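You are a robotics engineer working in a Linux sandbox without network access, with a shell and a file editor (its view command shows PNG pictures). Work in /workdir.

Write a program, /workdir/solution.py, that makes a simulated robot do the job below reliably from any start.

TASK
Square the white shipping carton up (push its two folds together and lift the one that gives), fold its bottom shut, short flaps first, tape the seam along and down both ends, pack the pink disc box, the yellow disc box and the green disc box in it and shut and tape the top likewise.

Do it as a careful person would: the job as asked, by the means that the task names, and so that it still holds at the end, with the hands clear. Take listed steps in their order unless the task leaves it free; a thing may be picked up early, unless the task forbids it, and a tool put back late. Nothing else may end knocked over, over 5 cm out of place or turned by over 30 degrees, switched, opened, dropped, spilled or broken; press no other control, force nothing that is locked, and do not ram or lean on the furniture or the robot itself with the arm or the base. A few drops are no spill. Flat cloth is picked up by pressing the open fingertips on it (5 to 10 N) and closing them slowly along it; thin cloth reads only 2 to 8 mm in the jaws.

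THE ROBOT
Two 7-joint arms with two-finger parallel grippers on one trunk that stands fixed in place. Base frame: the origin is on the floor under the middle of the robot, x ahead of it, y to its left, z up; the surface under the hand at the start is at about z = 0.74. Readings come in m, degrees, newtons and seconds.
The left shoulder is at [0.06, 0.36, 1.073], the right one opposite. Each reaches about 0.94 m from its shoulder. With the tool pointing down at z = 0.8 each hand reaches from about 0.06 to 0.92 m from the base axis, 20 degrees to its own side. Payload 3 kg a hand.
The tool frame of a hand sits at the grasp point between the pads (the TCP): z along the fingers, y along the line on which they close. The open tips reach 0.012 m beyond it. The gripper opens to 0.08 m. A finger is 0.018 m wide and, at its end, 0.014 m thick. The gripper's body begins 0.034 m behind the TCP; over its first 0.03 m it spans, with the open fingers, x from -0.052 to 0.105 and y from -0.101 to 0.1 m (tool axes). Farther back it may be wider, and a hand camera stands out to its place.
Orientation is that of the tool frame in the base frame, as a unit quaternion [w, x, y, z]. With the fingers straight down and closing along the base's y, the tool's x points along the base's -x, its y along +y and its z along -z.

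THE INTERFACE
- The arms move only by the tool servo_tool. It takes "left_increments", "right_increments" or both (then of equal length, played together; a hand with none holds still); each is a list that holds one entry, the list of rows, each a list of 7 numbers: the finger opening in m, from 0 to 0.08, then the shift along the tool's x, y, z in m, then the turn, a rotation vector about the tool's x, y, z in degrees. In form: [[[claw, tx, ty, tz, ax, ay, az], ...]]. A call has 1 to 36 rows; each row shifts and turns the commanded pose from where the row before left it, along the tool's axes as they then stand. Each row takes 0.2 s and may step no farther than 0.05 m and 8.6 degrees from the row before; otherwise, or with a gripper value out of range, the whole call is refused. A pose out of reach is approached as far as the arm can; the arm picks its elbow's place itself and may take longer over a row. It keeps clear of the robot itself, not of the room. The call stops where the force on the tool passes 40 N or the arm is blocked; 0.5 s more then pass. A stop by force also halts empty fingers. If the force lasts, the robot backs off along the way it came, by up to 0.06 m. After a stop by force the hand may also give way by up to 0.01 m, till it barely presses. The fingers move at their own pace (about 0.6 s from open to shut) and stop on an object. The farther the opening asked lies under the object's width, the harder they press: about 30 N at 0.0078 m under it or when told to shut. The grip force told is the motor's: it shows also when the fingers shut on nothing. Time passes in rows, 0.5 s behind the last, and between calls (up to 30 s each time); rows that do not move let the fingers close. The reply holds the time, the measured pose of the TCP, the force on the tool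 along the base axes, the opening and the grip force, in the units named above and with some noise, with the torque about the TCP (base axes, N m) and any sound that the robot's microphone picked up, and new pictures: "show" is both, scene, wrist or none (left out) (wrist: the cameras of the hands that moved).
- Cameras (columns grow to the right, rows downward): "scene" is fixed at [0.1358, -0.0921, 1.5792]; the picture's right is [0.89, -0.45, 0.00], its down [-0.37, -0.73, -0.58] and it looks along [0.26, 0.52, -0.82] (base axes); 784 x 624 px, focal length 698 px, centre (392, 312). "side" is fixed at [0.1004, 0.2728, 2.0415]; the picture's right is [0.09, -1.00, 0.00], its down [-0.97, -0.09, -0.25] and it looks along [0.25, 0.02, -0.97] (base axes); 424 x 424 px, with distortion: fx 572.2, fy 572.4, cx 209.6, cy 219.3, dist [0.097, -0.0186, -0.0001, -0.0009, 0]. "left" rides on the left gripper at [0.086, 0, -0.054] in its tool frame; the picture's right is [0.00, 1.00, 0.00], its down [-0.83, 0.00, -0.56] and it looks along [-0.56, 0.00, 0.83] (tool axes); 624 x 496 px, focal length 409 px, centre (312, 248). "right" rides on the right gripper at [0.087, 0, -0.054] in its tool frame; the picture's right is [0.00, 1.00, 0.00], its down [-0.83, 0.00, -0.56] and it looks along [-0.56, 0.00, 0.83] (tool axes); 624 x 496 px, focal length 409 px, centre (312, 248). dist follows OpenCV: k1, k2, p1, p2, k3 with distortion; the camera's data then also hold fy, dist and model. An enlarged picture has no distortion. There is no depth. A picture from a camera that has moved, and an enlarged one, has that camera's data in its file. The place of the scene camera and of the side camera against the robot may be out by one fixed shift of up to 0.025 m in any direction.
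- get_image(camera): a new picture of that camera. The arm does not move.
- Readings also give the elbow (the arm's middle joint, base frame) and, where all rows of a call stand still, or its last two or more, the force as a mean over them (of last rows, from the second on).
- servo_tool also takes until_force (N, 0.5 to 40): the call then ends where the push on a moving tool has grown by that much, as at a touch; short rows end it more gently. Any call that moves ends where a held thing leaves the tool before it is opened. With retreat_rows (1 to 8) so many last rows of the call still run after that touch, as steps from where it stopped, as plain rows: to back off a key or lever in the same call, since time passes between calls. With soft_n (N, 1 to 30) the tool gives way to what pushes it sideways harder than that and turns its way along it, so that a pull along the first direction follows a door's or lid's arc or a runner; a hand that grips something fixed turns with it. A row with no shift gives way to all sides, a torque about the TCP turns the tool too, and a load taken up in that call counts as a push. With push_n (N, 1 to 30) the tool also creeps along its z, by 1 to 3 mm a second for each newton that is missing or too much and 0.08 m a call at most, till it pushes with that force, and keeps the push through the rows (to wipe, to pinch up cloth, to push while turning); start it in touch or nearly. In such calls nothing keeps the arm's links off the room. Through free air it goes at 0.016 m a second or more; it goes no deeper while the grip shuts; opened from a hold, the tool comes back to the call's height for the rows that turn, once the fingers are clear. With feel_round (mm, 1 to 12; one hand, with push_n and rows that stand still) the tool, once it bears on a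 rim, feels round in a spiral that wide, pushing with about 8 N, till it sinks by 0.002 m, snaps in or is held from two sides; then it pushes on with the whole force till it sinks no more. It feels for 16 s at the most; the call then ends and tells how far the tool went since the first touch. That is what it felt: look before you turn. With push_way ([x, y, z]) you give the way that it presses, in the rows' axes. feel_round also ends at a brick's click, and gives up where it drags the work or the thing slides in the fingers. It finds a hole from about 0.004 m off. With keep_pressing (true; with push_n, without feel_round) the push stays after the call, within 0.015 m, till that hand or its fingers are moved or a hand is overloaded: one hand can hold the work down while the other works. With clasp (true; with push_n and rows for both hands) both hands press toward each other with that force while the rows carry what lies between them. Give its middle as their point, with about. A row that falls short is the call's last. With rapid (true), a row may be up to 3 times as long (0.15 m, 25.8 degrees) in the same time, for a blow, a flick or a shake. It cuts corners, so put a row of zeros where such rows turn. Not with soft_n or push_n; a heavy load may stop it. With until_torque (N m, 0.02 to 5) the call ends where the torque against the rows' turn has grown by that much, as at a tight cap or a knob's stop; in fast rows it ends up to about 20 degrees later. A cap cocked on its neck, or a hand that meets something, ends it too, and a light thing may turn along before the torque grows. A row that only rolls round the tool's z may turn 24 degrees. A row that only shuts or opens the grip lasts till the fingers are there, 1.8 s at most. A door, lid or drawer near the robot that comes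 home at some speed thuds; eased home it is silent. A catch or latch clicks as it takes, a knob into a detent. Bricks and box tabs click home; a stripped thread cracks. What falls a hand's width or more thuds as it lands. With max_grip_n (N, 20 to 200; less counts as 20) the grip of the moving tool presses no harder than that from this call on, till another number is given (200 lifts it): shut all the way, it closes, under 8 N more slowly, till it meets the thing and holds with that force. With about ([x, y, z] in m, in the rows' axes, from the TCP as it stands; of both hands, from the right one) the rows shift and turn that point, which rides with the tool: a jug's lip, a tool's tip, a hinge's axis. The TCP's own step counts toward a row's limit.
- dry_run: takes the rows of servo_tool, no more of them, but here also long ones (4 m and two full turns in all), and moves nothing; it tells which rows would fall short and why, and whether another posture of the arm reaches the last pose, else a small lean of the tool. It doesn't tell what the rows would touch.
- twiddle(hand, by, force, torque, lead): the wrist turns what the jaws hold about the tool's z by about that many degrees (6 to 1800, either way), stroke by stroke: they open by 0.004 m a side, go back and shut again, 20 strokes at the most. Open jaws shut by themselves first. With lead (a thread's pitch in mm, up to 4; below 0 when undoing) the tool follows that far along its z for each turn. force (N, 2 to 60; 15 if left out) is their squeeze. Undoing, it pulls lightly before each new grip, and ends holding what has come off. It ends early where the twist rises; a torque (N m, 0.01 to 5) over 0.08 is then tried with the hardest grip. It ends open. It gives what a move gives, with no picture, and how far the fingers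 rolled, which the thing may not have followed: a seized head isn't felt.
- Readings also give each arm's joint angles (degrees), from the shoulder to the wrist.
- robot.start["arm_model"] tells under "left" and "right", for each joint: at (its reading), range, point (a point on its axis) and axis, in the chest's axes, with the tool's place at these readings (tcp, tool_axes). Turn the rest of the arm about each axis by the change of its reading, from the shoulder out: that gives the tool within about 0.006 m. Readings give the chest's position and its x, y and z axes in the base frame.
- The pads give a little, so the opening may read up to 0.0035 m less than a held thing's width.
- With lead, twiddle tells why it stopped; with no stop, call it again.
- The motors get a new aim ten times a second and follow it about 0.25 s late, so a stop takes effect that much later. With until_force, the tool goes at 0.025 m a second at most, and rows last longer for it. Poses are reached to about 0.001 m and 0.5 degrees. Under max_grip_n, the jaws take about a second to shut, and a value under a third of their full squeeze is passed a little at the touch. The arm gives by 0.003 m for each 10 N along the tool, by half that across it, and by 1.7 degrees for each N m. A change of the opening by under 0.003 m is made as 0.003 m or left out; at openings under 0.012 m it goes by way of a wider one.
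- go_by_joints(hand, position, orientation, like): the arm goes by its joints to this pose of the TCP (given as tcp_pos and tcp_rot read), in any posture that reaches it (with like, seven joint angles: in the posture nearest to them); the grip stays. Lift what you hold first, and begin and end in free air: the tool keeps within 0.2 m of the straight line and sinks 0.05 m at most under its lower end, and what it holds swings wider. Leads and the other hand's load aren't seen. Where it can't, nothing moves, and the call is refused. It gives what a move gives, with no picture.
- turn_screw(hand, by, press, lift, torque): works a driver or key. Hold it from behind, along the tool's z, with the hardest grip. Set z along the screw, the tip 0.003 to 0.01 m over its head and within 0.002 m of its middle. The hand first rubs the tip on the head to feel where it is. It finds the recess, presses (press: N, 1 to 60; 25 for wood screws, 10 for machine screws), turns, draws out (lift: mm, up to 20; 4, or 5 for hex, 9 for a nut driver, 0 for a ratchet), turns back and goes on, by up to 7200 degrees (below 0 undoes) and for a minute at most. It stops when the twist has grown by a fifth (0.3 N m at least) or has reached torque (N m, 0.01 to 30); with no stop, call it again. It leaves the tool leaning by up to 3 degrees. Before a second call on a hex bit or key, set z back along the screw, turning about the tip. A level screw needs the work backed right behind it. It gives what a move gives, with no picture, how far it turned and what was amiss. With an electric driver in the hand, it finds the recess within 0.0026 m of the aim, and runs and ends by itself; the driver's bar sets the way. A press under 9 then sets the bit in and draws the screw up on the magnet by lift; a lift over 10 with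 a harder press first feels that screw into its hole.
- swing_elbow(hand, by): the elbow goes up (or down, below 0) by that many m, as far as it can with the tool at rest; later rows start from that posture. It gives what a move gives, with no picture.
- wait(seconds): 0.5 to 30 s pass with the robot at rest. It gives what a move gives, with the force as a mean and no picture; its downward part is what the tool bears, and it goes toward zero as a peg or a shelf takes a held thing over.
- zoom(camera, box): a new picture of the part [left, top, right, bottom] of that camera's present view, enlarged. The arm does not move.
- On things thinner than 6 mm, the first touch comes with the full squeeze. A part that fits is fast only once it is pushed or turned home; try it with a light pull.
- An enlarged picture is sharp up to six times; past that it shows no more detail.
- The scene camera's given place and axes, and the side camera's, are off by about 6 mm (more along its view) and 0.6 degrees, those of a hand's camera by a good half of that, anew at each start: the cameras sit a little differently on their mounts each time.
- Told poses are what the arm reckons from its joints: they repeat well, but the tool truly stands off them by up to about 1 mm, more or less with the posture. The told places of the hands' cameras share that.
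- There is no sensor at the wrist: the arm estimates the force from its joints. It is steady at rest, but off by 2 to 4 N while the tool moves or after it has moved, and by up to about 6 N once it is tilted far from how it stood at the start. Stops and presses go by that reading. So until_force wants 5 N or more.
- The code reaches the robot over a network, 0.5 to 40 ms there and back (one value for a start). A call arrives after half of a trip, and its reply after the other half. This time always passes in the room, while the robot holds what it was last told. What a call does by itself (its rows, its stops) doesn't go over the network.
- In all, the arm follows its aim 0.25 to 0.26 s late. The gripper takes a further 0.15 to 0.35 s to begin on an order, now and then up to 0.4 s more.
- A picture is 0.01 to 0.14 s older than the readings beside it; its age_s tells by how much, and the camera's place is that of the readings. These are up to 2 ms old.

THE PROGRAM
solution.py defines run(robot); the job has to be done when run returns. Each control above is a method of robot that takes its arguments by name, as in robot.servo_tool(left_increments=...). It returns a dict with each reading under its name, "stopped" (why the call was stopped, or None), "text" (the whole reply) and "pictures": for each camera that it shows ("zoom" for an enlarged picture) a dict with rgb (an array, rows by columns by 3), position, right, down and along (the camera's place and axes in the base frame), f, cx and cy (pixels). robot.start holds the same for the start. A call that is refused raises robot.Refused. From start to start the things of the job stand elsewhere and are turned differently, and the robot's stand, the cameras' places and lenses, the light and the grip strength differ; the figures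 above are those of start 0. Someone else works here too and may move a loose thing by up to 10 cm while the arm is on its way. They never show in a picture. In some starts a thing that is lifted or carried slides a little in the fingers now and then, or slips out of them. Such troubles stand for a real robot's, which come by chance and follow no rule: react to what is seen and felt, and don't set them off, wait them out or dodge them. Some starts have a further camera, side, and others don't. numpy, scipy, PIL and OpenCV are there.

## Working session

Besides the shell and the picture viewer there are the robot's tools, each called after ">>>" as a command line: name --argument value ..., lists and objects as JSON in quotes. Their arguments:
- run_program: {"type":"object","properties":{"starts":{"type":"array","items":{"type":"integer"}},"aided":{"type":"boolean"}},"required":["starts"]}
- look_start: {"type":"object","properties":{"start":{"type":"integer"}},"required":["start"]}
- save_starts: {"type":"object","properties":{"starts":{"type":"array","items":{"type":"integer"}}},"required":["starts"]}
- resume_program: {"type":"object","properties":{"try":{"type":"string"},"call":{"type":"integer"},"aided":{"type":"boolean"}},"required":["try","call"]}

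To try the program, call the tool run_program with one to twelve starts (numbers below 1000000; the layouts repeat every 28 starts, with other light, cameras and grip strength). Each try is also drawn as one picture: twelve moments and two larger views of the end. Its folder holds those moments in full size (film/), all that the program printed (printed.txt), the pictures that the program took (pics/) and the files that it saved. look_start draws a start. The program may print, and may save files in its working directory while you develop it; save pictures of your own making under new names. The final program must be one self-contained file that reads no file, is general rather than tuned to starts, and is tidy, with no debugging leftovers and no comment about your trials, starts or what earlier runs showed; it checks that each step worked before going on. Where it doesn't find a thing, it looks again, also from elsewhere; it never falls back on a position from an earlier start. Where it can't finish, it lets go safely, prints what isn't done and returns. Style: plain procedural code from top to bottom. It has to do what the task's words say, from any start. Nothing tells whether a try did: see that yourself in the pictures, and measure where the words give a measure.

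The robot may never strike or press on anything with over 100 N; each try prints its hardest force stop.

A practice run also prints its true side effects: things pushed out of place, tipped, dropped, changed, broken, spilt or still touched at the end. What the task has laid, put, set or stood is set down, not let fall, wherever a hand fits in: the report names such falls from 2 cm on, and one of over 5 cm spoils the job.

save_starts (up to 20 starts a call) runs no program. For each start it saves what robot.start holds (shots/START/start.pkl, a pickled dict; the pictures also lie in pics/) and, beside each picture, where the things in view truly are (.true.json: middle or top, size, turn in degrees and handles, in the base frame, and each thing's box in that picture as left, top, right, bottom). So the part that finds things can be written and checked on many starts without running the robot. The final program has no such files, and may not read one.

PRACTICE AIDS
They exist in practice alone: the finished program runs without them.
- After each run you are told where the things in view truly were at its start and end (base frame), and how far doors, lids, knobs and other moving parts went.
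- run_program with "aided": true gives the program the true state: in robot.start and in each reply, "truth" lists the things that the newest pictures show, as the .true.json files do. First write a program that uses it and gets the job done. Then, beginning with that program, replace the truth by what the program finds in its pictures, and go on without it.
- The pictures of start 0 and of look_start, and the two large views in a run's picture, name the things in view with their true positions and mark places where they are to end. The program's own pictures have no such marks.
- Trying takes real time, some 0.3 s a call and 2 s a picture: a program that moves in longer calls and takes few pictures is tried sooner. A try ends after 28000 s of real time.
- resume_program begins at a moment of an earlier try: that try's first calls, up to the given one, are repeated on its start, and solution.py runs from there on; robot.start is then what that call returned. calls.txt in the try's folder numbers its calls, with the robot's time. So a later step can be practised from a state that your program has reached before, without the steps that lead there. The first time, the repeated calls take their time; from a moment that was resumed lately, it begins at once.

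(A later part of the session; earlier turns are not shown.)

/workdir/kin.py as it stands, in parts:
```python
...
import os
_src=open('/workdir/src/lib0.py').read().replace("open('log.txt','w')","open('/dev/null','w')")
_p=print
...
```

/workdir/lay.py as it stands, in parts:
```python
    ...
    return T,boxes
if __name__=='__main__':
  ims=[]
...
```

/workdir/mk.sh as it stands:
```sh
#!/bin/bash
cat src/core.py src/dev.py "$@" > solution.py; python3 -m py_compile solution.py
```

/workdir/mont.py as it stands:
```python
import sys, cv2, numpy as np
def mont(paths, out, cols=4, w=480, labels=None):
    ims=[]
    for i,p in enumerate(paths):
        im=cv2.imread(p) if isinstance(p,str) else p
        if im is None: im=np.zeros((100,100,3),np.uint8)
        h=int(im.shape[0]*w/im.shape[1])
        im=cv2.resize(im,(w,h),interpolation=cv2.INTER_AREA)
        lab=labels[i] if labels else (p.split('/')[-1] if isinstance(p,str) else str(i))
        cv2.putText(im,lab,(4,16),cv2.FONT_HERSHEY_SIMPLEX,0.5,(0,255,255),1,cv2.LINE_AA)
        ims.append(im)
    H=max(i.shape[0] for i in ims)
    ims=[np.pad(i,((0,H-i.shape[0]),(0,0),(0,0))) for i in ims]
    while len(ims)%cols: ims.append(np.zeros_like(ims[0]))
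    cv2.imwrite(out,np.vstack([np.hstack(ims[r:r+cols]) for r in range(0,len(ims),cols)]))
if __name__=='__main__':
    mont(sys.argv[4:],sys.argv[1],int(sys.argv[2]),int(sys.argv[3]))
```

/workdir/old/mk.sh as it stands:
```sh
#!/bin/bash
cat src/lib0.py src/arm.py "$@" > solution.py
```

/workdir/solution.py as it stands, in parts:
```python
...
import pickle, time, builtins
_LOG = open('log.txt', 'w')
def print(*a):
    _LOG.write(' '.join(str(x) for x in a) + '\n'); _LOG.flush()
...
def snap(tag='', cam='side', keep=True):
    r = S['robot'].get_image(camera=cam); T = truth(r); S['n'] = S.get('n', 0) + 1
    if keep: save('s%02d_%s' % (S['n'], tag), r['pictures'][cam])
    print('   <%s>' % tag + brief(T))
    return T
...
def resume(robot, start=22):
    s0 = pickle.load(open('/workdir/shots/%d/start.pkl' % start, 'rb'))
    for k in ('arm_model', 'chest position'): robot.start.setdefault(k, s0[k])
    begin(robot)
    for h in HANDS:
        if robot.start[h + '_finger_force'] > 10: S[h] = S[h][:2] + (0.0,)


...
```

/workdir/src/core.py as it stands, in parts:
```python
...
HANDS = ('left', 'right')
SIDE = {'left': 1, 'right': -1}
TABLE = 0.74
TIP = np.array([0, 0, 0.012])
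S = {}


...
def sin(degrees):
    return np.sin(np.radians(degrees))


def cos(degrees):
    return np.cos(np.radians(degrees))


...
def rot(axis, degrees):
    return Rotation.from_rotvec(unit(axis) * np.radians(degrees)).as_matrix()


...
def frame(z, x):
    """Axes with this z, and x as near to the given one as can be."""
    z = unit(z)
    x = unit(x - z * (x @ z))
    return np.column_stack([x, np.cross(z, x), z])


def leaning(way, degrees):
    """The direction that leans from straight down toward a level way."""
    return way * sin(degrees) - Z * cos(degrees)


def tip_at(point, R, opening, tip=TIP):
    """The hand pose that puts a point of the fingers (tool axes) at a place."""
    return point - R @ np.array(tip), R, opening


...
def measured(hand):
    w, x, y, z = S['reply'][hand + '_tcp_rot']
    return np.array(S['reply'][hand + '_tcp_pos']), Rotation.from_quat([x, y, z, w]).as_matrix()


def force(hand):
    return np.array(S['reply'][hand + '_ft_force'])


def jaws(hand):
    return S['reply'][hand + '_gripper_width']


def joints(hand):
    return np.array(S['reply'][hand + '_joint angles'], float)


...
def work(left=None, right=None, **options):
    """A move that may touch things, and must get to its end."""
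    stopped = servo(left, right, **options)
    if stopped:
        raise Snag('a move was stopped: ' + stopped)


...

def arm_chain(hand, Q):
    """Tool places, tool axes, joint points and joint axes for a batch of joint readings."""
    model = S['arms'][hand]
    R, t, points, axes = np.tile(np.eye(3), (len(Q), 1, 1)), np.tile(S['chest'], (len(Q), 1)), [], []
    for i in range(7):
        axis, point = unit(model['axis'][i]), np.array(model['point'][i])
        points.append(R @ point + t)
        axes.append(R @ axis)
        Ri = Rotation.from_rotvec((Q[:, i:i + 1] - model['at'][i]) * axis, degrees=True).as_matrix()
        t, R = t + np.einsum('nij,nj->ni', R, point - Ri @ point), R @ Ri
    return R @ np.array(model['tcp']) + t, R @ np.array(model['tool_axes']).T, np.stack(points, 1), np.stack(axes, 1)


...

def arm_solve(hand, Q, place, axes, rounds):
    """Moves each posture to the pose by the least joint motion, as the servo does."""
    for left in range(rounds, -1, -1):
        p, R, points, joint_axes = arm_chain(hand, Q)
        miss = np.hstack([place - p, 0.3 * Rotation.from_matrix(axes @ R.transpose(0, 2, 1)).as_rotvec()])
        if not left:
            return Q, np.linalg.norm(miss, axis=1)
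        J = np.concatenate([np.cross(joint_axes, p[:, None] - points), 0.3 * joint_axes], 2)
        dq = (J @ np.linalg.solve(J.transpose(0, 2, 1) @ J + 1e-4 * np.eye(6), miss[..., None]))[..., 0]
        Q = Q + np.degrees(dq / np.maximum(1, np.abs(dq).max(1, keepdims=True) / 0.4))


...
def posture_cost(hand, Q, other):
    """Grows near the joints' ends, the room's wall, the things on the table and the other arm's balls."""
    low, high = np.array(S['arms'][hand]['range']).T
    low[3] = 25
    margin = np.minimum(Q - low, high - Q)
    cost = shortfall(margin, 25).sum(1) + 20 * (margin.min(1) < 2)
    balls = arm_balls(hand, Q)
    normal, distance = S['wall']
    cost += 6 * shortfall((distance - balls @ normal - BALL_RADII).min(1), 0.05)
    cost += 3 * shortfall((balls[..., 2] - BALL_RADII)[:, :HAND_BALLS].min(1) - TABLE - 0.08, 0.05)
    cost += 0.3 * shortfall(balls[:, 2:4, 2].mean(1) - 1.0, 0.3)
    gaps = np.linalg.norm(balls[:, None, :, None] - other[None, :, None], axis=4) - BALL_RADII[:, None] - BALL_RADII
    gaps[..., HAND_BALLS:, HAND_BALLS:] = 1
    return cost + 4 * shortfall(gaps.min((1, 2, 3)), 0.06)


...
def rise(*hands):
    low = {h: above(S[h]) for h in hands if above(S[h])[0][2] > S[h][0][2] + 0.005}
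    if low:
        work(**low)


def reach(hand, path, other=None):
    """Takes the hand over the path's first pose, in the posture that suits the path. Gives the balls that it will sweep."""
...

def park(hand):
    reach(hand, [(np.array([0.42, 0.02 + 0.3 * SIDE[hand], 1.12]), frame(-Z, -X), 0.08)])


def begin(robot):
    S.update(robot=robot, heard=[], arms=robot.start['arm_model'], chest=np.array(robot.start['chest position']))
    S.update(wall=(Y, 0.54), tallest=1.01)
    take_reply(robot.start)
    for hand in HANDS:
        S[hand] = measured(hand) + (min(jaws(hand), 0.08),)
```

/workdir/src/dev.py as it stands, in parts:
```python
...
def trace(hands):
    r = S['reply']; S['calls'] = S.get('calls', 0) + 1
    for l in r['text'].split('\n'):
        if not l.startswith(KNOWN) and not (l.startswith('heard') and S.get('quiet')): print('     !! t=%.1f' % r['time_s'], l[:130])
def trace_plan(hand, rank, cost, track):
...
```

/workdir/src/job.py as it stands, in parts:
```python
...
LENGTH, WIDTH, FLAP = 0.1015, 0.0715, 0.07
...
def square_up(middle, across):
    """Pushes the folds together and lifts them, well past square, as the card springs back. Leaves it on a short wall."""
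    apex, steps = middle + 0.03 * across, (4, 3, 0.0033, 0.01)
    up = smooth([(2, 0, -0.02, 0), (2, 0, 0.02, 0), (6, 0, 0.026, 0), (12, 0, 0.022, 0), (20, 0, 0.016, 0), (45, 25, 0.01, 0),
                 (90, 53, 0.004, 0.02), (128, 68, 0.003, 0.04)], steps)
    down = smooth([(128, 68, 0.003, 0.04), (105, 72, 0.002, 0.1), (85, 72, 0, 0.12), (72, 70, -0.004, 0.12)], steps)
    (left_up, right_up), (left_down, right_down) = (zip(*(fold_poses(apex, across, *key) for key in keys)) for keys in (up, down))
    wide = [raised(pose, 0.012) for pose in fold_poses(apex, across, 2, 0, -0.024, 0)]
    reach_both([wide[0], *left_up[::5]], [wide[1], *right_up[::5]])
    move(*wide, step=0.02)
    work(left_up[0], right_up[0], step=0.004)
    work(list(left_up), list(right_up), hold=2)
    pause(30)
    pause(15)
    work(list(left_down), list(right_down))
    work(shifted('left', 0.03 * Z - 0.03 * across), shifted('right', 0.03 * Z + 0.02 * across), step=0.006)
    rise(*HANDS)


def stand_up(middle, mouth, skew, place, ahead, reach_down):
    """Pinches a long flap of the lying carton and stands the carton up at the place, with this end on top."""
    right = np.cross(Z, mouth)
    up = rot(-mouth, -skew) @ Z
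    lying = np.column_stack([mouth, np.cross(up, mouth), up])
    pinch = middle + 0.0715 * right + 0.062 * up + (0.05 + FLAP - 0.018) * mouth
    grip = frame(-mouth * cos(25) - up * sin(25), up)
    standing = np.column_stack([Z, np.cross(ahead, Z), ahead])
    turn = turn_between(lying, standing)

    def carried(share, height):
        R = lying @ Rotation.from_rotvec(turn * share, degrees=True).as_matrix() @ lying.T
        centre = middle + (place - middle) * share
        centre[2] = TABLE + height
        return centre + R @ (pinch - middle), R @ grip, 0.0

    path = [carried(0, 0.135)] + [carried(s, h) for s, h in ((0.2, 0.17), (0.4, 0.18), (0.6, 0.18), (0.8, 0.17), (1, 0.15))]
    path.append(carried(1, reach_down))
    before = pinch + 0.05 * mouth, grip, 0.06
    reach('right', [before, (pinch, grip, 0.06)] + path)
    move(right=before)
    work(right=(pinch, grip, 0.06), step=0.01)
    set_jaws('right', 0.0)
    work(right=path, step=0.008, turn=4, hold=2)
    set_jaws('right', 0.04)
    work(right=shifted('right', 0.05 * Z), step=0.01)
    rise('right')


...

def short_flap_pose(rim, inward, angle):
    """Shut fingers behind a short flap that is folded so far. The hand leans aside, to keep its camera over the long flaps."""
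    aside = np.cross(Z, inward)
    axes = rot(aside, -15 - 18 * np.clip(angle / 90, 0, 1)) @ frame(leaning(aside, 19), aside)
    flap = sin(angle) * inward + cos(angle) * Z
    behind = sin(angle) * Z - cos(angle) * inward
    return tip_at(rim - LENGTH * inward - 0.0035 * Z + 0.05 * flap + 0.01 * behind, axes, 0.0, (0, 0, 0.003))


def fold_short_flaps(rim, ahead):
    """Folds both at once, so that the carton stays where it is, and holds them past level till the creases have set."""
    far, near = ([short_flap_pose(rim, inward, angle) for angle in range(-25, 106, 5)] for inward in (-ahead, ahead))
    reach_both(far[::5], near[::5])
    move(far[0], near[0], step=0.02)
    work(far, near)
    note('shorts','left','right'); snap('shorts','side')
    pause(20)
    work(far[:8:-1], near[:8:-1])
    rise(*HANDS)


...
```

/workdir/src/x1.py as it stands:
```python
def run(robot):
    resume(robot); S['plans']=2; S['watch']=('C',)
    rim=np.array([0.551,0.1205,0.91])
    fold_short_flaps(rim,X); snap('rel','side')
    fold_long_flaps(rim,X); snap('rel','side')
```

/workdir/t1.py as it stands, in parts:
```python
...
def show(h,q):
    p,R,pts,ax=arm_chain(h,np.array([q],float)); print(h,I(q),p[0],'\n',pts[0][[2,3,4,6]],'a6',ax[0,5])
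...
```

```bash
cd /workdir; python3 - <<'E'
s=open('src/core.py').read()
a=s.index('def park(hand):'); b=s.index('def begin(robot):')
s=s[:a]+'''def looking(target, way, slope, distance):
    """The hand pose whose camera sees the target along a level way, so many degrees downward."""
    axes = frame(leaning(way, 56 - slope), -way)
    return target - distance * leaning(way, 90 - slope) - axes @ EYE, axes, 0.08


def park(*hands):
    """Each hand goes to its own side, from where it looks at the work."""
    rise(*hands)
    for hand in hands:
        way = rot(Z, -55 * SIDE[hand]) @ S['ahead']
        reach(hand, [looking(S['place'] + 0.14 * Z, way, 54, 0.46)])


'''+s[b:]
s=s.replace("TIP = np.array([0, 0, 0.012])\n","TIP = np.array([0, 0, 0.012])\nEYE = np.array([0.0865, 0, -0.054])\n")
s=s.replace("S.update(wall=(Y, 0.54), tallest=1.01)","S.update(wall=(Y, 0.54), tallest=1.01, ahead=X, place=np.array([0.55, 0.12, TABLE]))")
open('src/core.py','w').write(s)
s=open('src/job.py').read()
s=s.replace("    rise(*HANDS)\n","    park('right', 'left')\n").replace("    rise('right')\n","    park('right')\n")
open('src/job.py','w').write(s)
E
cat > off.py <<'E'
"""Kinematic stand-in: python3 off.py [start] runs solution.py without physics."""
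import pickle,time,sys,numpy as np
from scipy.spatial.transform import Rotation
_p=print
class Refused(Exception): pass
class Fake:
    Refused=Refused
    def __init__(s,g,start):
        s.g=g; s.start=pickle.load(open('/workdir/shots/%d/start.pkl'%start,'rb')); s.t=0; s.n=0; s.offline=True
        s.q={h:np.array(s.start[h+'_joint angles'],float) for h in g['HANDS']}; s.w={h:0.08 for h in s.q}; s.cmd={}; s.watch=None
    def pose(s,h):
        p,R=s.g['arm_chain'](h,s.q[h][None])[:2]; return p[0],Rotation.from_matrix(R[0]).as_matrix()
    def reply(s,text=''):
        s.n+=1; r=dict(stopped=None,text=text,time_s=s.t,pictures={})
        for h in s.q:
            p,R=s.pose(h); x,y,z,w=Rotation.from_matrix(R).as_quat()
            r.update({h+'_tcp_pos':p.tolist(),h+'_tcp_rot':[w,x,y,z],h+'_ft_force':[0,0,0],h+'_torque':[0,0,0],h+'_gripper_width':s.w[h],h+'_joint angles':s.q[h].tolist(),h+'_finger_force':0})
        return r
    def servo_tool(s,left_increments=None,right_increments=None,**k):
        inc={h:v[0] for h,v in (('left',left_increments),('right',right_increments)) if v}
        for i in range(len(next(iter(inc.values())))):
            for h in inc:
                r=inc[h][i]; assert np.linalg.norm(r[1:4])<=0.05 and np.linalg.norm(r[4:])<=8.6 and 0<=r[0]<=0.08,r
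                p,R=s.cmd.get(h) or s.g['S'].get('cmd0',{}).get(h) or (np.array(s.start[h+'_tcp_pos']),Rotation.from_quat(np.roll(s.start[h+'_tcp_rot'],-1)).as_matrix())
                p=p+R@r[1:4]; R=R@Rotation.from_rotvec(r[4:],degrees=True).as_matrix(); s.cmd[h]=(p,R); s.w[h]=r[0]
                s.q[h]=s.g['arm_solve'](h,s.q[h][None],p,R,4)[0][0]
            s.t+=0.2
            if s.watch: s.watch(s)
        s.t+=0.5
        return s.reply()
    def go_by_joints(s,hand,position,orientation,like):
        s.q[hand]=np.array(like); s.cmd[hand]=s.pose(hand); s.t+=4; return s.reply()
    def wait(s,seconds): s.t+=seconds; return s.reply()
    def get_image(s,camera):
        r=s.reply(); r['pictures']={camera:s.start['pictures'][camera]}; return r
    def zoom(s,camera,box):
        r=s.reply(); r['pictures']={'zoom':s.start['pictures'][camera]}; return r
def load(start=22,file='/workdir/solution.py',quiet=False):
    g={}; exec(compile(open(file).read().replace("open('log.txt', 'w')","open('/dev/null','w')"),file,'exec'),g)
    g['print']=(lambda *a:None) if quiet else _p; g['save']=lambda *a:None; g['snap']=lambda *a,**k:{}; g['note']=lambda *a,**k:None; g['zoomP']=lambda *a:None
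    return g,Fake(g,start)
if __name__=='__main__':
    g,f=load(int(sys.argv[1]) if len(sys.argv)>1 else 22); t=time.time(); g['run'](f); print('ok: %d calls, %.0f s, cpu %.1f'%(f.n,f.t,time.time()-t))
E
sed -i "s/    rim=np.array/    park('right','left')\n    rim=np.array/" src/x1.py; ./mk.sh src/job.py src/x1.py; python3 off.py
```

```text
     !! t=0.7 
     !! t=2.6 
   reach right rank -0.2 cost 0.0 37,-11,3,112,1,77,-15 -> 37,-11,3,112,1,77,-15 | now 37,-11,3,112,1,77,-15
     !! t=7.3 
   reach left rank 0.3 cost 0.0 -3,-31,12,130,8,80,-49 -> -3,-31,12,130,8,80,-49 | now -3,-31,12,130,8,80,-49
     !! t=11.6 
   reach left rank 0.1 cost 0.3 -2,28,22,78,12,83,109 -> -3,35,22,96,16,77,107 | now -2,28,22,78,13,83,108
     !! t=16.3 
   reach right rank 1.8 cost 1.0 -40,-45,81,121,62,55,102 -> -64,-57,114,117,97,24,73 | now -40,-45,81,121,62,55,102
     !! t=18.4 
     !! t=24.3 
     !! t=48.4 
     !! t=49.7 
     !! t=53.8 
   reach right rank -0.2 cost 0.0 -25,-22,56,112,19,80,-29 -> -25,-22,56,112,19,80,-29 | now -25,-22,56,112,19,80,-29
     !! t=58.1 
   reach left rank 0.1 cost 0.3 -5,-32,14,130,9,80,-50 -> -5,-32,14,130,9,80,-50 | now -5,-32,14,130,9,80,-50
     !! t=59.6 
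   reach left rank 0.9 cost 1.2 1,-4,20,120,2,64,-69 -> -1,10,15,133,65,46,-128 | now 1,-4,20,120,2,64,-69
     !! t=64.3 
   reach right rank 0.7 cost 0.0 -56,26,94,121,19,36,-72 -> -17,43,60,120,14,12,-77 | now -56,26,94,121,19,36,-72
     !! t=66.2 
     !! t=69.1 
     !! t=74.8 
     !! t=77.9 
     !! t=83.6 
     !! t=84.7 
     !! t=108.2 
     !! t=109.5 
     !! t=111.4 
   reach right rank -0.2 cost 0.0 -96,15,141,112,-9,78,-7 -> -96,15,141,112,-9,78,-7 | now -95,15,141,112,-9,78,-7
     !! t=113.3 
   reach left rank -0.2 cost 0.0 -16,-34,22,130,14,81,-54 -> -16,-34,22,130,14,81,-54 | now -16,-34,22,130,14,81,-54
ok: 28 calls, 113 s, cpu 1.1
```

```bash
cd /workdir; sed -i 's/cost = shortfall(margin, 25).sum(1) + 20 \* (margin.min(1) < 2)/cost = shortfall(margin, 25).sum(1) + 20 * (margin.min(1) < 2) + 0.5 * (Q[:, 2] \/ 90) ** 2/' src/core.py; sed -i "s/if not l.startswith(KNOWN) and/if l and not l.startswith(KNOWN) and/" src/dev.py; ./mk.sh src/job.py src/x1.py; python3 off.py
cat > show.sh <<'E'
#!/bin/bash
# show.sh [cols] [w] [maxchars]: montage of the s*.png of the newest run
R=$(ls -d runs/* | tail -1); rm -f v/a.png; ls $R/s[0-9]*.png >/dev/null 2>&1 && python3 mont.py v/a.png ${1:-4} ${2:-400} $R/s[0-9]*.png; echo $R; cut -c1-${3:-250} $R/log.txt; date
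E
```

```text
   reach right rank -0.2 cost 0.0 37,-11,3,112,1,77,-15 -> 37,-11,3,112,1,77,-15 | now 37,-11,3,112,1,77,-15
   reach left rank 0.3 cost 0.0 -3,-31,12,130,8,80,-49 -> -3,-31,12,130,8,80,-49 | now -3,-31,12,130,8,80,-49
   reach left rank 0.1 cost 0.4 -2,28,22,78,12,83,109 -> -3,35,22,96,16,77,107 | now -2,28,22,78,13,83,108
   reach right rank 2.4 cost 1.4 -40,-45,81,121,62,55,102 -> -64,-57,114,117,97,24,73 | now -40,-45,81,121,62,55,102
   reach right rank 0.2 cost 0.5 -25,-22,56,112,19,80,-29 -> -25,-22,56,112,19,80,-29 | now -25,-22,56,112,19,80,-29
   reach left rank 0.1 cost 0.4 -5,-32,14,130,9,80,-50 -> -5,-32,14,130,9,80,-50 | now -5,-32,14,130,9,80,-50
   reach left rank 1.0 cost 1.2 1,-4,20,120,2,64,-69 -> -1,10,15,133,65,46,-128 | now 1,-4,20,120,2,64,-69
   reach right rank 0.9 cost 1.2 -16,1,45,118,53,49,-92 -> -1,32,44,116,50,20,-102 | now -16,1,46,118,53,49,-92
   reach right rank -0.1 cost 0.2 -23,-21,54,112,18,80,-28 -> -23,-21,54,112,18,80,-28 | now -23,-21,54,112,18,80,-28
   reach left rank -0.2 cost 0.0 -16,-34,22,130,14,81,-54 -> -16,-34,22,130,14,81,-54 | now -16,-34,22,130,14,81,-54
ok: 27 calls, 111 s, cpu 1.1
```

>>> resume_program --try "033_start22" --call 36 --aided true

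```text
start 22: the program ran to its end; ended at 222 s after 32 calls; force stops 0; side effects: none; picture: runs/035_start22/film.png
truly, at the start (base frame, m): white shipping carton middle [0.57, 0.19, 0.741], turned -90.0 degrees; disc box middle [0.439, 0.422, 0.778], turned 115.0 degrees; white shipping carton inside top [0.525, 0.19, 0.813], turned -90.0 degrees; disc box middle [0.542, 0.429, 0.778], turned 42.0 degrees; disc box middle [0.754, 0.37, 0.778], turned 150.0 degrees; white shipping carton back bottom flap middle [0.485, 0.05, 0.75], turned to 0.0 degrees (shut 90.0, open 0.0); white shipping carton right bottom flap middle [0.488, 0.02, 0.744], turned to -0.0 degrees (shut 90.0, open 0.0); white shipping carton back wall middle [0.57, 0.05, 0.75], turned to 178.0 degrees (shut 90.0, open 0.0); white shipping carton right wall middle [0.57, 0.02, 0.744], turned to 2.0 degrees (shut 90.0, open 0.0); white shipping carton back top flap middle [0.655, 0.05, 0.75], turned to 0.0 degrees (shut 90.0, open 0.0); white shipping carton right top flap middle [0.652, 0.02, 0.744], turned to -0.0 degrees (shut 90.0, open 0.0); red tape gun middle [0.589, -0.186, 0.769], turned 10.0 degrees; white shipping carton front bottom flap middle [0.485, 0.19, 0.741], turned to 0.0 degrees (shut 90.0, open 0.0); white shipping carton left bottom flap middle [0.488, 0.22, 0.747], turned to 0.0 degrees (shut 90.0, open 0.0); white shipping carton left wall middle [0.57, 0.22, 0.747], turned to 2.0 degrees (shut 90.0, open 0.0); white shipping carton front top flap middle [0.655, 0.19, 0.741], turned to 0.0 degrees (shut 90.0, open 0.0)
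truly, at the end (base frame, m): white shipping carton middle [0.583, 0.252, 0.86], turned -179.0 degrees; disc box middle [0.439, 0.422, 0.778], turned 115.0 degrees; white shipping carton inside top [0.584, 0.181, 0.905], turned -179.0 degrees; disc box middle [0.542, 0.429, 0.778], turned 42.0 degrees; disc box middle [0.754, 0.37, 0.778], turned 150.0 degrees; white shipping carton front bottom flap middle [0.583, 0.251, 0.946], turned to 1.5 degrees (shut 90.0, open 0.0); white shipping carton right bottom flap middle [0.516, 0.179, 0.914], turned to 79.0 degrees (shut 90.0, open 0.0); white shipping carton back bottom flap middle [0.583, 0.11, 0.946], turned to 1.3 degrees (shut 90.0, open 0.0); white shipping carton right wall middle [0.481, 0.179, 0.86], turned to 89.4 degrees (shut 90.0, open 0.0); white shipping carton left bottom flap middle [0.654, 0.182, 0.925], turned to 59.3 degrees (shut 90.0, open 0.0); white shipping carton back wall middle [0.583, 0.109, 0.86], turned to 90.6 degrees (shut 90.0, open 0.0); white shipping carton left wall middle [0.685, 0.182, 0.86], turned to 89.4 degrees (shut 90.0, open 0.0); white shipping carton right top flap middle [0.482, 0.179, 0.778], turned to 0.2 degrees (shut 90.0, open 0.0); white shipping carton front top flap middle [0.583, 0.253, 0.775], turned to -1.3 degrees (shut 90.0, open 0.0)
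truly, parts that move: white shipping carton back bottom flap turns from 90 (shut) to 0 (open) degrees: 0 at the start, -1.2 to 3 on the way, 1.3 at the end; white shipping carton right bottom flap turns from 90 (shut) to 0 (open) degrees: -0 at the start, -0 to 131.1 on the way, 79 at the end; white shipping carton back wall turns from 90 (shut) to 0 (open) degrees: 178 at the start, 88.6 to 178 on the way, 90.6 at the end; white shipping carton right wall turns from 90 (shut) to 0 (open) degrees: 2 at the start, 2 to 91.4 on the way, 89.4 at the end; white shipping carton back top flap turns from 90 (shut) to 0 (open) degrees: 0 at the start, -1.2 to 4.3 on the way, 0.5 at the end; white shipping carton right top flap turns from 90 (shut) to 0 (open) degrees: -0 at the start, -0 to 0.2 on the way, 0.2 at the end; white shipping carton front bottom flap turns from 90 (shut) to 0 (open) degrees: 0 at the start, -1.5 to 8.3 on the way, 1.5 at the end; white shipping carton left bottom flap turns from 90 (shut) to 0 (open) degrees: 0 at the start, 0 to 100 on the way, 59.3 at the end
```

```bash
cd /workdir; ./show.sh 3 400
```

```text
runs/035_start22
   reach right rank 0.2 cost 0.4 3,-13,33,112,8,77,-21 -> 3,-13,33,112,8,77,-21 | now 5,-13,32,112,8,77,-20
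   reach left rank 0.0 cost 0.0 5,-31,6,130,4,79,-46 -> 5,-31,6,130,4,79,-46 | now 7,-31,5,130,4,79,-45
   reach left rank -0.0 cost 0.2 6,27,12,78,17,84,106 -> 5,34,12,95,21,78,103 | now 7,28,10,77,18,85,106
   reach right rank 2.6 cost 2.0 -40,-45,81,121,62,55,102 -> -64,-57,114,117,97,24,73 | now -40,-43,81,121,60,54,103
[shorts] t=133.6 | L p=609,123,916 e=6,1,10 F=10,2,19 g=0.0 | R p=496,120,912 e=-3,1,6 F=-12,-3,12 g=0.0
   <shorts> rbf=130 lbf=100 rw=90 | C 573,195,860 yaw -177 tilt 90
   reach right rank 0.2 cost 0.5 -24,-21,55,112,18,80,-29 -> -24,-21,55,112,18,80,-29 | now -23,-21,54,112,18,79,-29
   reach left rank -0.0 cost 0.2 6,-31,5,130,4,79,-45 -> 6,-31,5,130,4,79,-45 | now 6,-31,5,130,4,79,-45
   <rel> rbf=79 lbf=59 rw=90 | C 571,193,860 yaw -177 tilt 90
   reach left rank 0.8 cost 1.1 13,-4,9,120,1,64,-68 -> 11,10,3,133,66,48,-128 | now 13,-4,9,119,1,64,-68
   reach right rank 0.8 cost 1.0 -14,1,43,118,53,49,-92 -> 0,31,43,116,51,20,-102 | now -14,1,44,118,53,49,-93
[keep] t=176.6 | L p=551,158,918 e=0,-1,2 F=0,0,6
   <keep> rbf=96 lbf=65 rw=89 | C 574,193,860 yaw -177 tilt 90
[A] t=182.3 | L p=551,160,917 e=0,2,1 F=0,7,4 | R p=553,86,927 e=2,-3,0 F=0,-11,0
   <A> bbf=3 rbf=99 fbf=8 rw=91 lbf=60 ftf=5 | C 579,244,860 yaw 180 tilt 90
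[B] t=192.3 | L p=553,155,932 e=2,3,9 F=1,7,21 | R p=552,86,924 e=0,-2,1 F=1,-9,-1
   <B> bbf=3 rbf=79 fbf=8 lbf=59 rw=91 btf=4 ftf=-2 | C 581,245,860 yaw -180 tilt 90
   reach right rank -0.1 cost 0.2 -20,-19,52,112,16,79,-27 -> -20,-19,52,112,16,79,-27 | now -22,-21,54,112,18,79,-28
   reach left rank -0.2 cost 0.0 -6,-32,14,130,9,80,-50 -> -6,-32,14,130,9,80,-50 | now -6,-32,14,130,9,80,-50
   <rel> rbf=79 rw=89 lbf=59 | C 583,252,860 yaw -179 tilt 90
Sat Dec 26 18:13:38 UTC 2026
```

View /workdir/v/a.png

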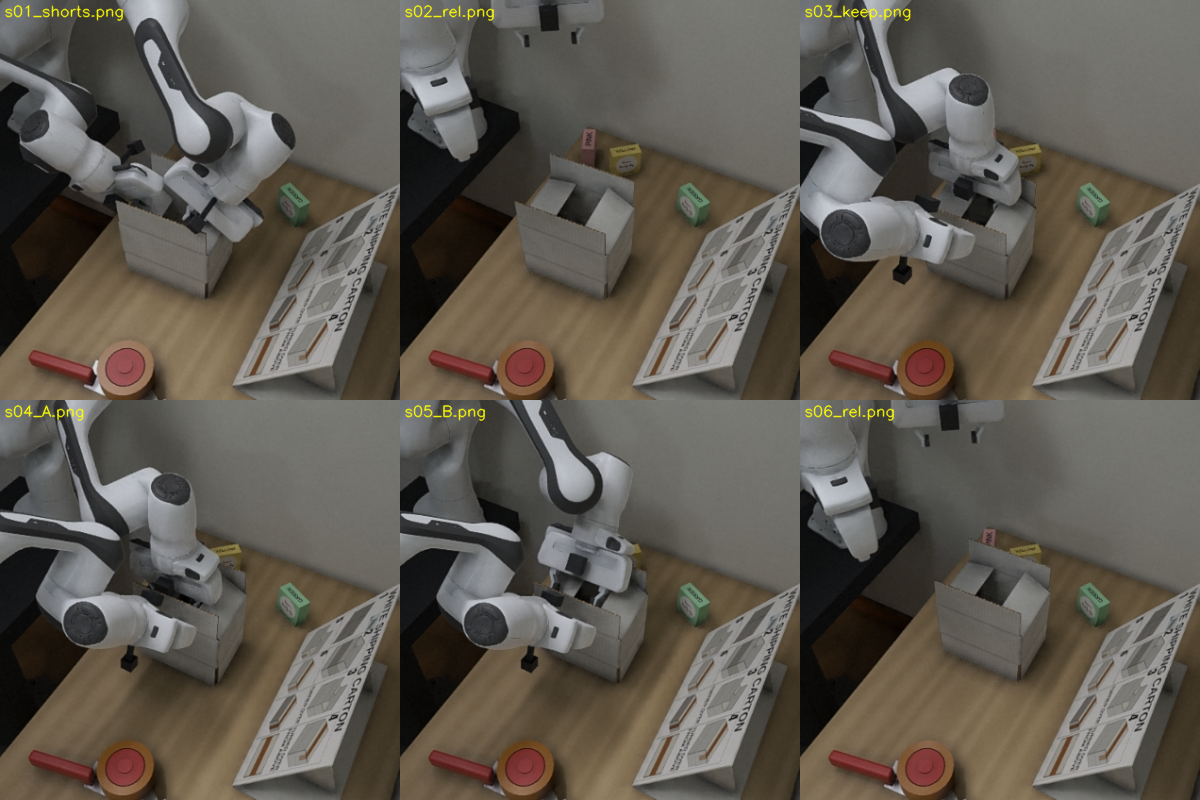

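View /workdir/runs/035_start22/film.png

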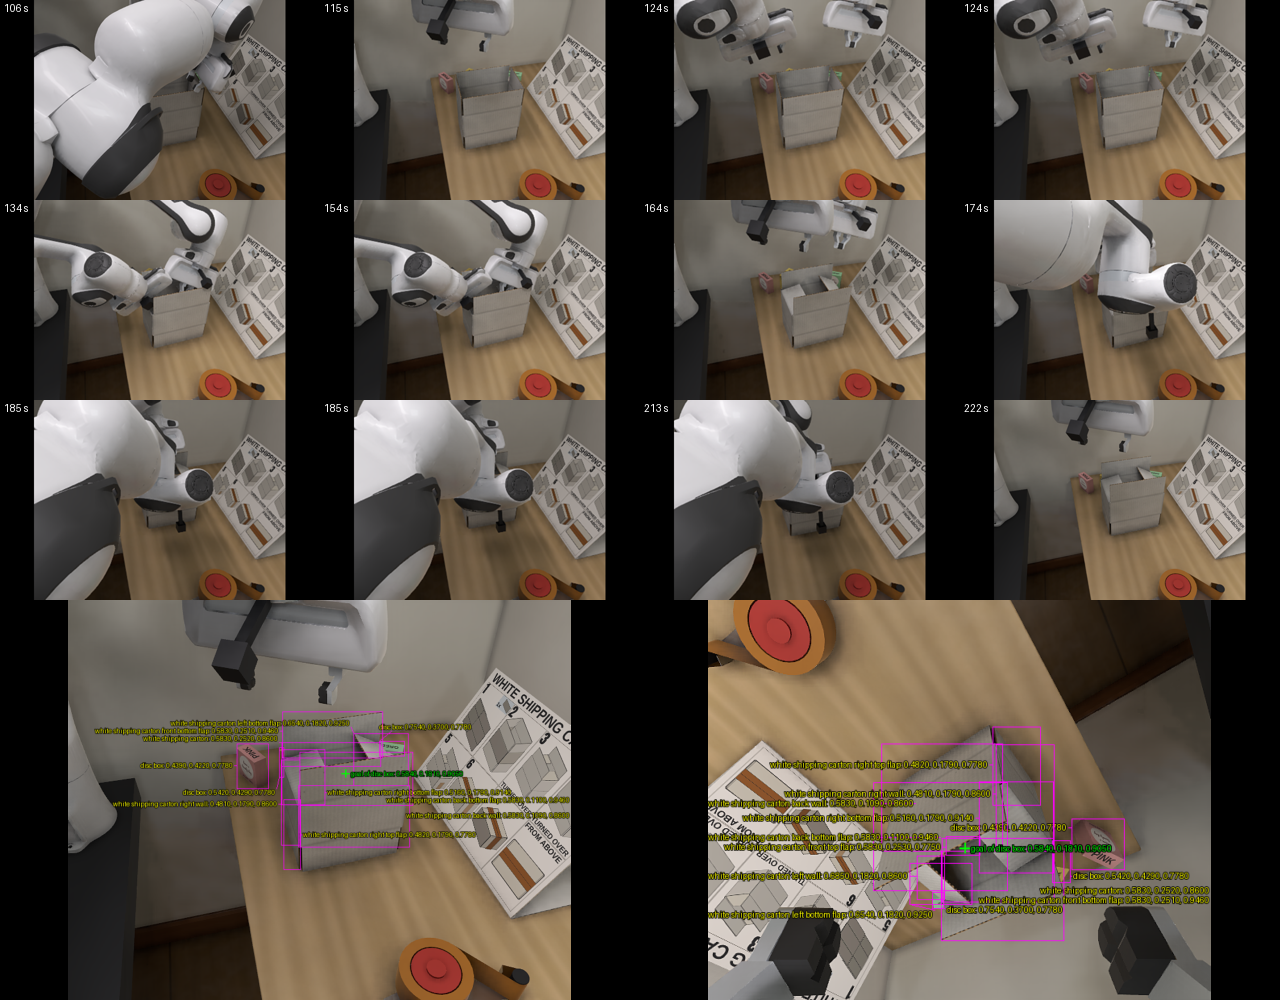

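```bash
cd /workdir; cat > geo.py <<'E'
import numpy as np, itertools
from off import load
g,_=load(quiet=True); globals().update({k:v for k,v in g.items() if k not in ('print',)})
def box(x,y,z,R=np.eye(3),t=np.zeros(3),name=''):
    lo,hi=np.array([x,y,z]).T; return (t+R@((lo+hi)/2),R,(hi-lo)/2,name)
def hand(pose,fingers=True):
    p,R,o=pose
    b=[((-.021,.021),(-.102,.102),(-.064,-.034),'body'),((-.03,.03),(-.1,.1),(-.1,-.064),'body2'),((-.052,-.02),(-.022,.022),(-.08,-.045),'block'),
       ((.075,.111),(-.019,.019),(-.085,-.05),'cam'),((.03,.09),(-.008,.008),(-.115,-.075),'stalk'),((-.045,.045),(-.045,.045),(-.29,-.1),'link')]
    if fingers: b+=[((-.009,.009),(o/2,o/2+.014),(-.034,.012),'f1'),((-.009,.009),(-o/2-.014,-o/2),(-.034,.012),'f2')]
    return [box(x,y,z,R,p,n) for x,y,z,n in b]
U=np.array([v for v in itertools.product(np.linspace(-1,1,11),repeat=3) if sum(abs(np.array(v))==1)>=2])
def pts(b): return b[0]+(U*b[2])@b[1].T
def sd(P,b):
    q=np.abs((P-b[0])@b[1])-b[2]; return np.linalg.norm(np.maximum(q,0),axis=1)+np.minimum(q.max(1),0)
def sat(a,b):
    ax=np.vstack([a[1].T,b[1].T,np.cross(a[1].T[:,None],b[1].T[None]).reshape(-1,3)]); n=np.linalg.norm(ax,axis=1); ax=ax[n>1e-6]/n[n>1e-6,None]
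    return (np.abs(ax@(a[0]-b[0]))-np.abs(ax@a[1])@a[2]-np.abs(ax@b[1])@b[2]).max()
def gap(A,B): return min((round(sat(a,b)*1000,1),a[3],b[3]) for a in A for b in B)
def flap(rim,inward,half,width,angle,drop=0,name='flap'):
    d=sin(angle)*inward+cos(angle)*Z; side=np.cross(Z,inward); R=np.column_stack([d,side,np.cross(d,side)])
    return box((0,.07),(-width,width),(-.0015,.0015),R,rim-half*inward-drop*Z,name)
def walls(rim,ahead,h=0.1):
    R=np.column_stack([ahead,np.cross(Z,ahead),Z])
    return [box((-.103,.103),(s*.0715-.0015,s*.0715+.0015),(-h,0),R,rim,'long') for s in (1,-1)]+[box((s*.1015-.0015,s*.1015+.0015),(-.073,.073),(-h,-.0035),R,rim,'short') for s in (1,-1)]
E
cat > t1.py <<'E'
from geo import *
rim=np.zeros(3)
def pose(inward,angle,tilt,roll,spin,off):
    aside=np.cross(Z,inward)
    axes=rot(aside,-tilt)@frame(leaning(aside,roll),aside)@rot(Z,spin)
    fl=sin(angle)*inward+cos(angle)*Z; be=sin(angle)*Z-cos(angle)*inward
    return tip_at(rim-LENGTH*inward-0.0035*Z+0.05*fl+0.01*be+off*aside,axes,0.0,(0,0,0.003))
C=[flap(rim,s*Y,.0715,.1,0,name='L') for s in (1,-1)]+walls(rim,X)
print(gap(hand(pose(X,105,33,19,0,0),False),C))
res=[]
for tilt in (15,25,35,45):
  for roll in (0,10,20,30):
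    for spin in (-45,-30,-15,0,15,30,45):
      for off in (-.02,0,.02):
        A=hand(pose(X,105,tilt,roll,spin,off),False); a=gap(A,C)
        if a[0]<2: continue
        b=gap(A,hand(pose(-X,105,tilt,roll,spin,off),False)); res.append((min(a[0],b[0]),tilt,roll,spin,off,a,b))
for r in sorted(res)[::-1][:14]: print(r)
E
python3 t1.py | sed 's/np.float64//g'
```

```text
((-10.5), 'cam', 'L')
((-30.2), 25, 10, 15, 0.02, ((3.7), 'cam', 'L'), ((-30.2), 'body', 'body'))
((-39.2), 15, 10, 15, 0.02, ((3.3), 'cam', 'L'), ((-39.2), 'body2', 'body2'))
((-53.2), 15, 10, 0, 0.02, ((6.1), 'stalk', 'L'), ((-53.2), 'body2', 'body2'))
```

```bash
cd /workdir; cat > t1.py <<'E'
from geo import *
from scipy.optimize import differential_evolution
rim=np.zeros(3)
def pose(inward,angle,tilt,roll,spin,off,r=0.05):
    aside=np.cross(Z,inward)
    axes=rot(aside,-tilt)@frame(leaning(aside,roll),aside)@rot(Z,spin)
    fl=sin(angle)*inward+cos(angle)*Z; be=sin(angle)*Z-cos(angle)*inward
    return tip_at(rim-LENGTH*inward-0.0035*Z+r*fl+0.01*be+off*aside,axes,0.0,(0,0,0.003))
C=[flap(rim,s*Y,.0715,.1,0,name='L') for s in (1,-1)]+walls(rim,X)
def f(v,show=False,both=True):
    A=hand(pose(X,100,*v),False); a=gap(A,C); b=gap(A,hand(pose(-X,100,*v),False))
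    if show: print(np.round(v,3),a,b)
    return -min(a[0],b[0]) if both else -a[0]
for bounds in ([(0,40),(-30,40),(-40,40),(-.045,.045)],[(40,55),(-30,40),(-40,40),(-.045,.045)],[(0,45),(-30,40),(-180,180),(-.045,.045)]):
    r=differential_evolution(f,bounds,maxiter=22,popsize=7,seed=1,polish=False); f(r.x,True)
E
time python3 t1.py | sed 's/np.float64//g'
```

```text
[ 3.3101e+01  3.1150e+00 -2.0935e+01  1.2000e-02] ((7.1), 'body', 'short') ((29.6), 'body2', 'body2')
[ 4.0031e+01  2.7000e-02 -1.6500e+01  1.6000e-02] ((4.1), 'body', 'short') ((38.3), 'body2', 'body2')
[ 3.51260e+01 -5.84000e-01 -1.58781e+02 -1.00000e-02] ((7.4), 'body', 'short') ((35.4), 'body2', 'body2')
real	0m7.341s
user	0m7.472s
sys	0m0.044s
```

```bash
cd /workdir; python3 - <<'E'
import cv2,numpy as np
a=cv2.imread('runs/035_start22/s01_shorts.png')[120:280,110:300]; b=cv2.imread('runs/033_start22/s05_carry.png')[60:330,180:500]
cv2.imwrite('v/b.png',np.hstack([cv2.resize(a,None,fx=540/160,fy=540/160,interpolation=cv2.INTER_CUBIC),cv2.resize(b,None,fx=2,fy=2,interpolation=cv2.INTER_CUBIC)]))
E
```

```text
(no output)
```

View /workdir/v/b.png

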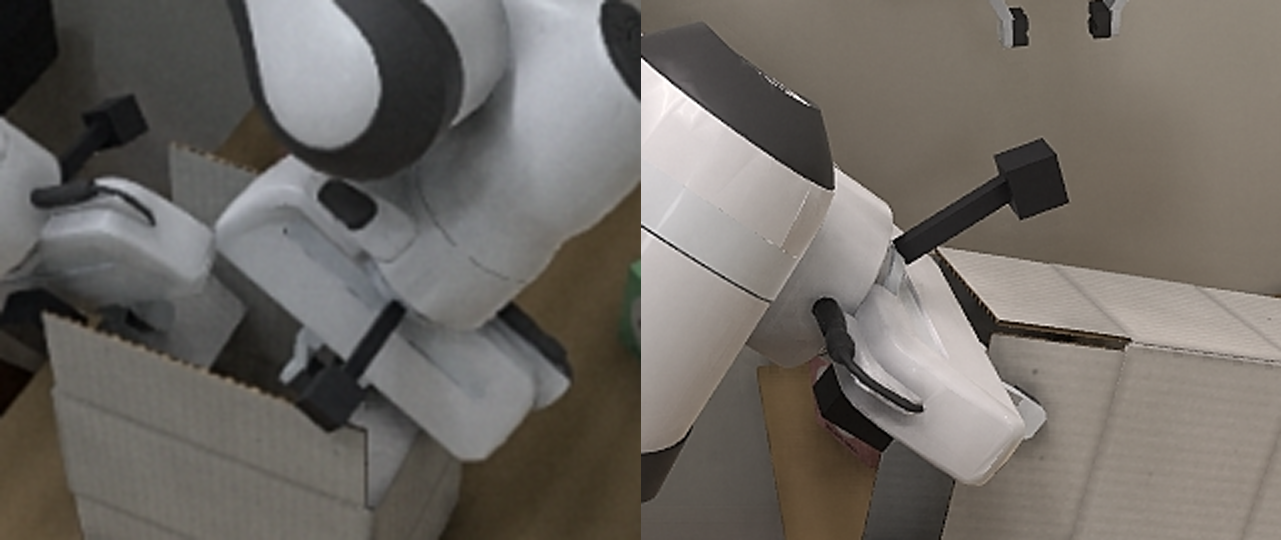

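```bash
cd /workdir; python3 - <<'E'
s=open('src/job.py').read()
a=s.index('def short_flap_pose'); b=s.index('def fold_short_flaps')
s=s[:a]+'''def short_flap_pose(rim, inward, angle):
    """Shut fingers behind a short flap that is folded so far. The hand is turned so that its camera misses the long flap."""
    aside = np.cross(inward, Z)
    axes = rot(aside, 15 + 15 * np.clip(angle / 90, 0, 1)) @ frame(-Z, aside * cos(24) - inward * sin(24))
    flap, behind = sin(angle) * inward + cos(angle) * Z, sin(angle) * Z - cos(angle) * inward
    return tip_at(rim - LENGTH * inward - 0.0035 * Z + 0.05 * flap + 0.01 * behind + 0.01 * aside, axes, 0.0, (0, 0, 0.003))


'''+s[b:]
s=s.replace("range(-25, 106, 5)","range(-25, 101, 5)")
open('src/job.py','w').write(s)
E
./mk.sh src/job.py src/x1.py; cat > t1.py <<'E'
from geo import *
rim=np.zeros(3)
C=[flap(rim,s*Y,.0715,.1,0,name='L') for s in (1,-1)]+walls(rim,X)
for a in range(-25,106,15):
    A=hand(short_flap_pose(rim,X,a),False); print(a,gap(A,C),gap(A,[flap(rim,X,.1015,.068,a,.0035)]),gap(hand(short_flap_pose(rim,X,a))[-2:],[flap(rim,X,.1015,.068,a,.0035)]),gap(A,hand(short_flap_pose(rim,-X,a),False)))
E
python3 t1.py | sed 's/np.float64//g'; python3 off.py
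```

```text
-25 ((21.5), 'body', 'L') ((15.3), 'body', 'flap') ((-11.6), 'f2', 'flap') ((84.7), 'body2', 'body2')
-10 ((27.0), 'body', 'L') ((17.8), 'body', 'flap') ((-8.7), 'f2', 'flap') ((74.4), 'body2', 'body2')
5 ((29.4), 'block', 'L') ((21.3), 'body', 'flap') ((-10.1), 'f2', 'flap') ((64.2), 'body2', 'body2')
20 ((25.8), 'block', 'L') ((26.6), 'body', 'flap') ((-10.0), 'f2', 'flap') ((56.2), 'body2', 'body2')
35 ((21.2), 'cam', 'L') ((32.8), 'body', 'flap') ((-8.2), 'f2', 'flap') ((48.9), 'body2', 'body2')
50 ((13.1), 'cam', 'L') ((39.4), 'body', 'flap') ((-4.8), 'f2', 'flap') ((40.7), 'block', 'body')
65 ((9.8), 'cam', 'L') ((44.8), 'body', 'flap') ((-0.7), 'f1', 'flap') ((31.2), 'block', 'body')
80 ((7.6), 'cam', 'L') ((29.3), 'body', 'flap') ((-5.2), 'f1', 'flap') ((27.1), 'block', 'body')
95 ((3.8), 'body', 'L') ((15.3), 'body', 'flap') ((-8.3), 'f1', 'flap') ((26.5), 'block', 'body')
   reach right rank -0.2 cost 0.0 37,-11,3,112,1,77,-15 -> 37,-11,3,112,1,77,-15 | now 37,-11,3,112,1,77,-15
   reach left rank 0.3 cost 0.0 -3,-31,12,130,8,80,-49 -> -3,-31,12,130,8,80,-49 | now -3,-31,12,130,8,80,-49
   reach left rank -0.2 cost 0.0 7,33,17,67,-4,95,-91 -> 5,36,18,91,0,83,-92 | now 7,33,17,67,-4,95,-91
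   reach right rank 4.3 cost 4.5 43,2,13,115,-16,56,-2 -> 48,23,0,117,-51,29,26 | now 43,2,13,115,-16,56,-2
   reach right rank 2.5 cost 0.2 103,-21,-54,112,-17,79,-1 -> 103,-21,-54,112,-17,79,-1 | now 103,-21,-54,112,-17,79,-1
   reach left rank -0.2 cost 0.0 -4,-32,13,130,8,80,-49 -> -4,-32,13,130,8,80,-49 | now -4,-32,13,130,8,80,-49
   reach left rank 1.0 cost 1.2 2,-4,20,120,2,64,-69 -> 0,10,14,133,65,47,-128 | now 2,-4,20,120,2,64,-69
   reach right rank 1.1 cost 1.3 126,-45,-85,122,-14,35,-49 -> 156,-53,-116,119,-20,12,-52 | now 126,-45,-85,122,-14,35,-49
   reach right rank 0.2 cost 0.4 100,-19,-51,112,-15,79,-3 -> 100,-19,-51,112,-15,79,-3 | now 100,-19,-51,112,-15,79,-2
   reach left rank -0.2 cost 0.0 -16,-33,22,130,13,81,-54 -> -16,-33,22,130,13,81,-54 | now -16,-33,22,130,14,81,-54
ok: 27 calls, 103 s, cpu 1.0
```

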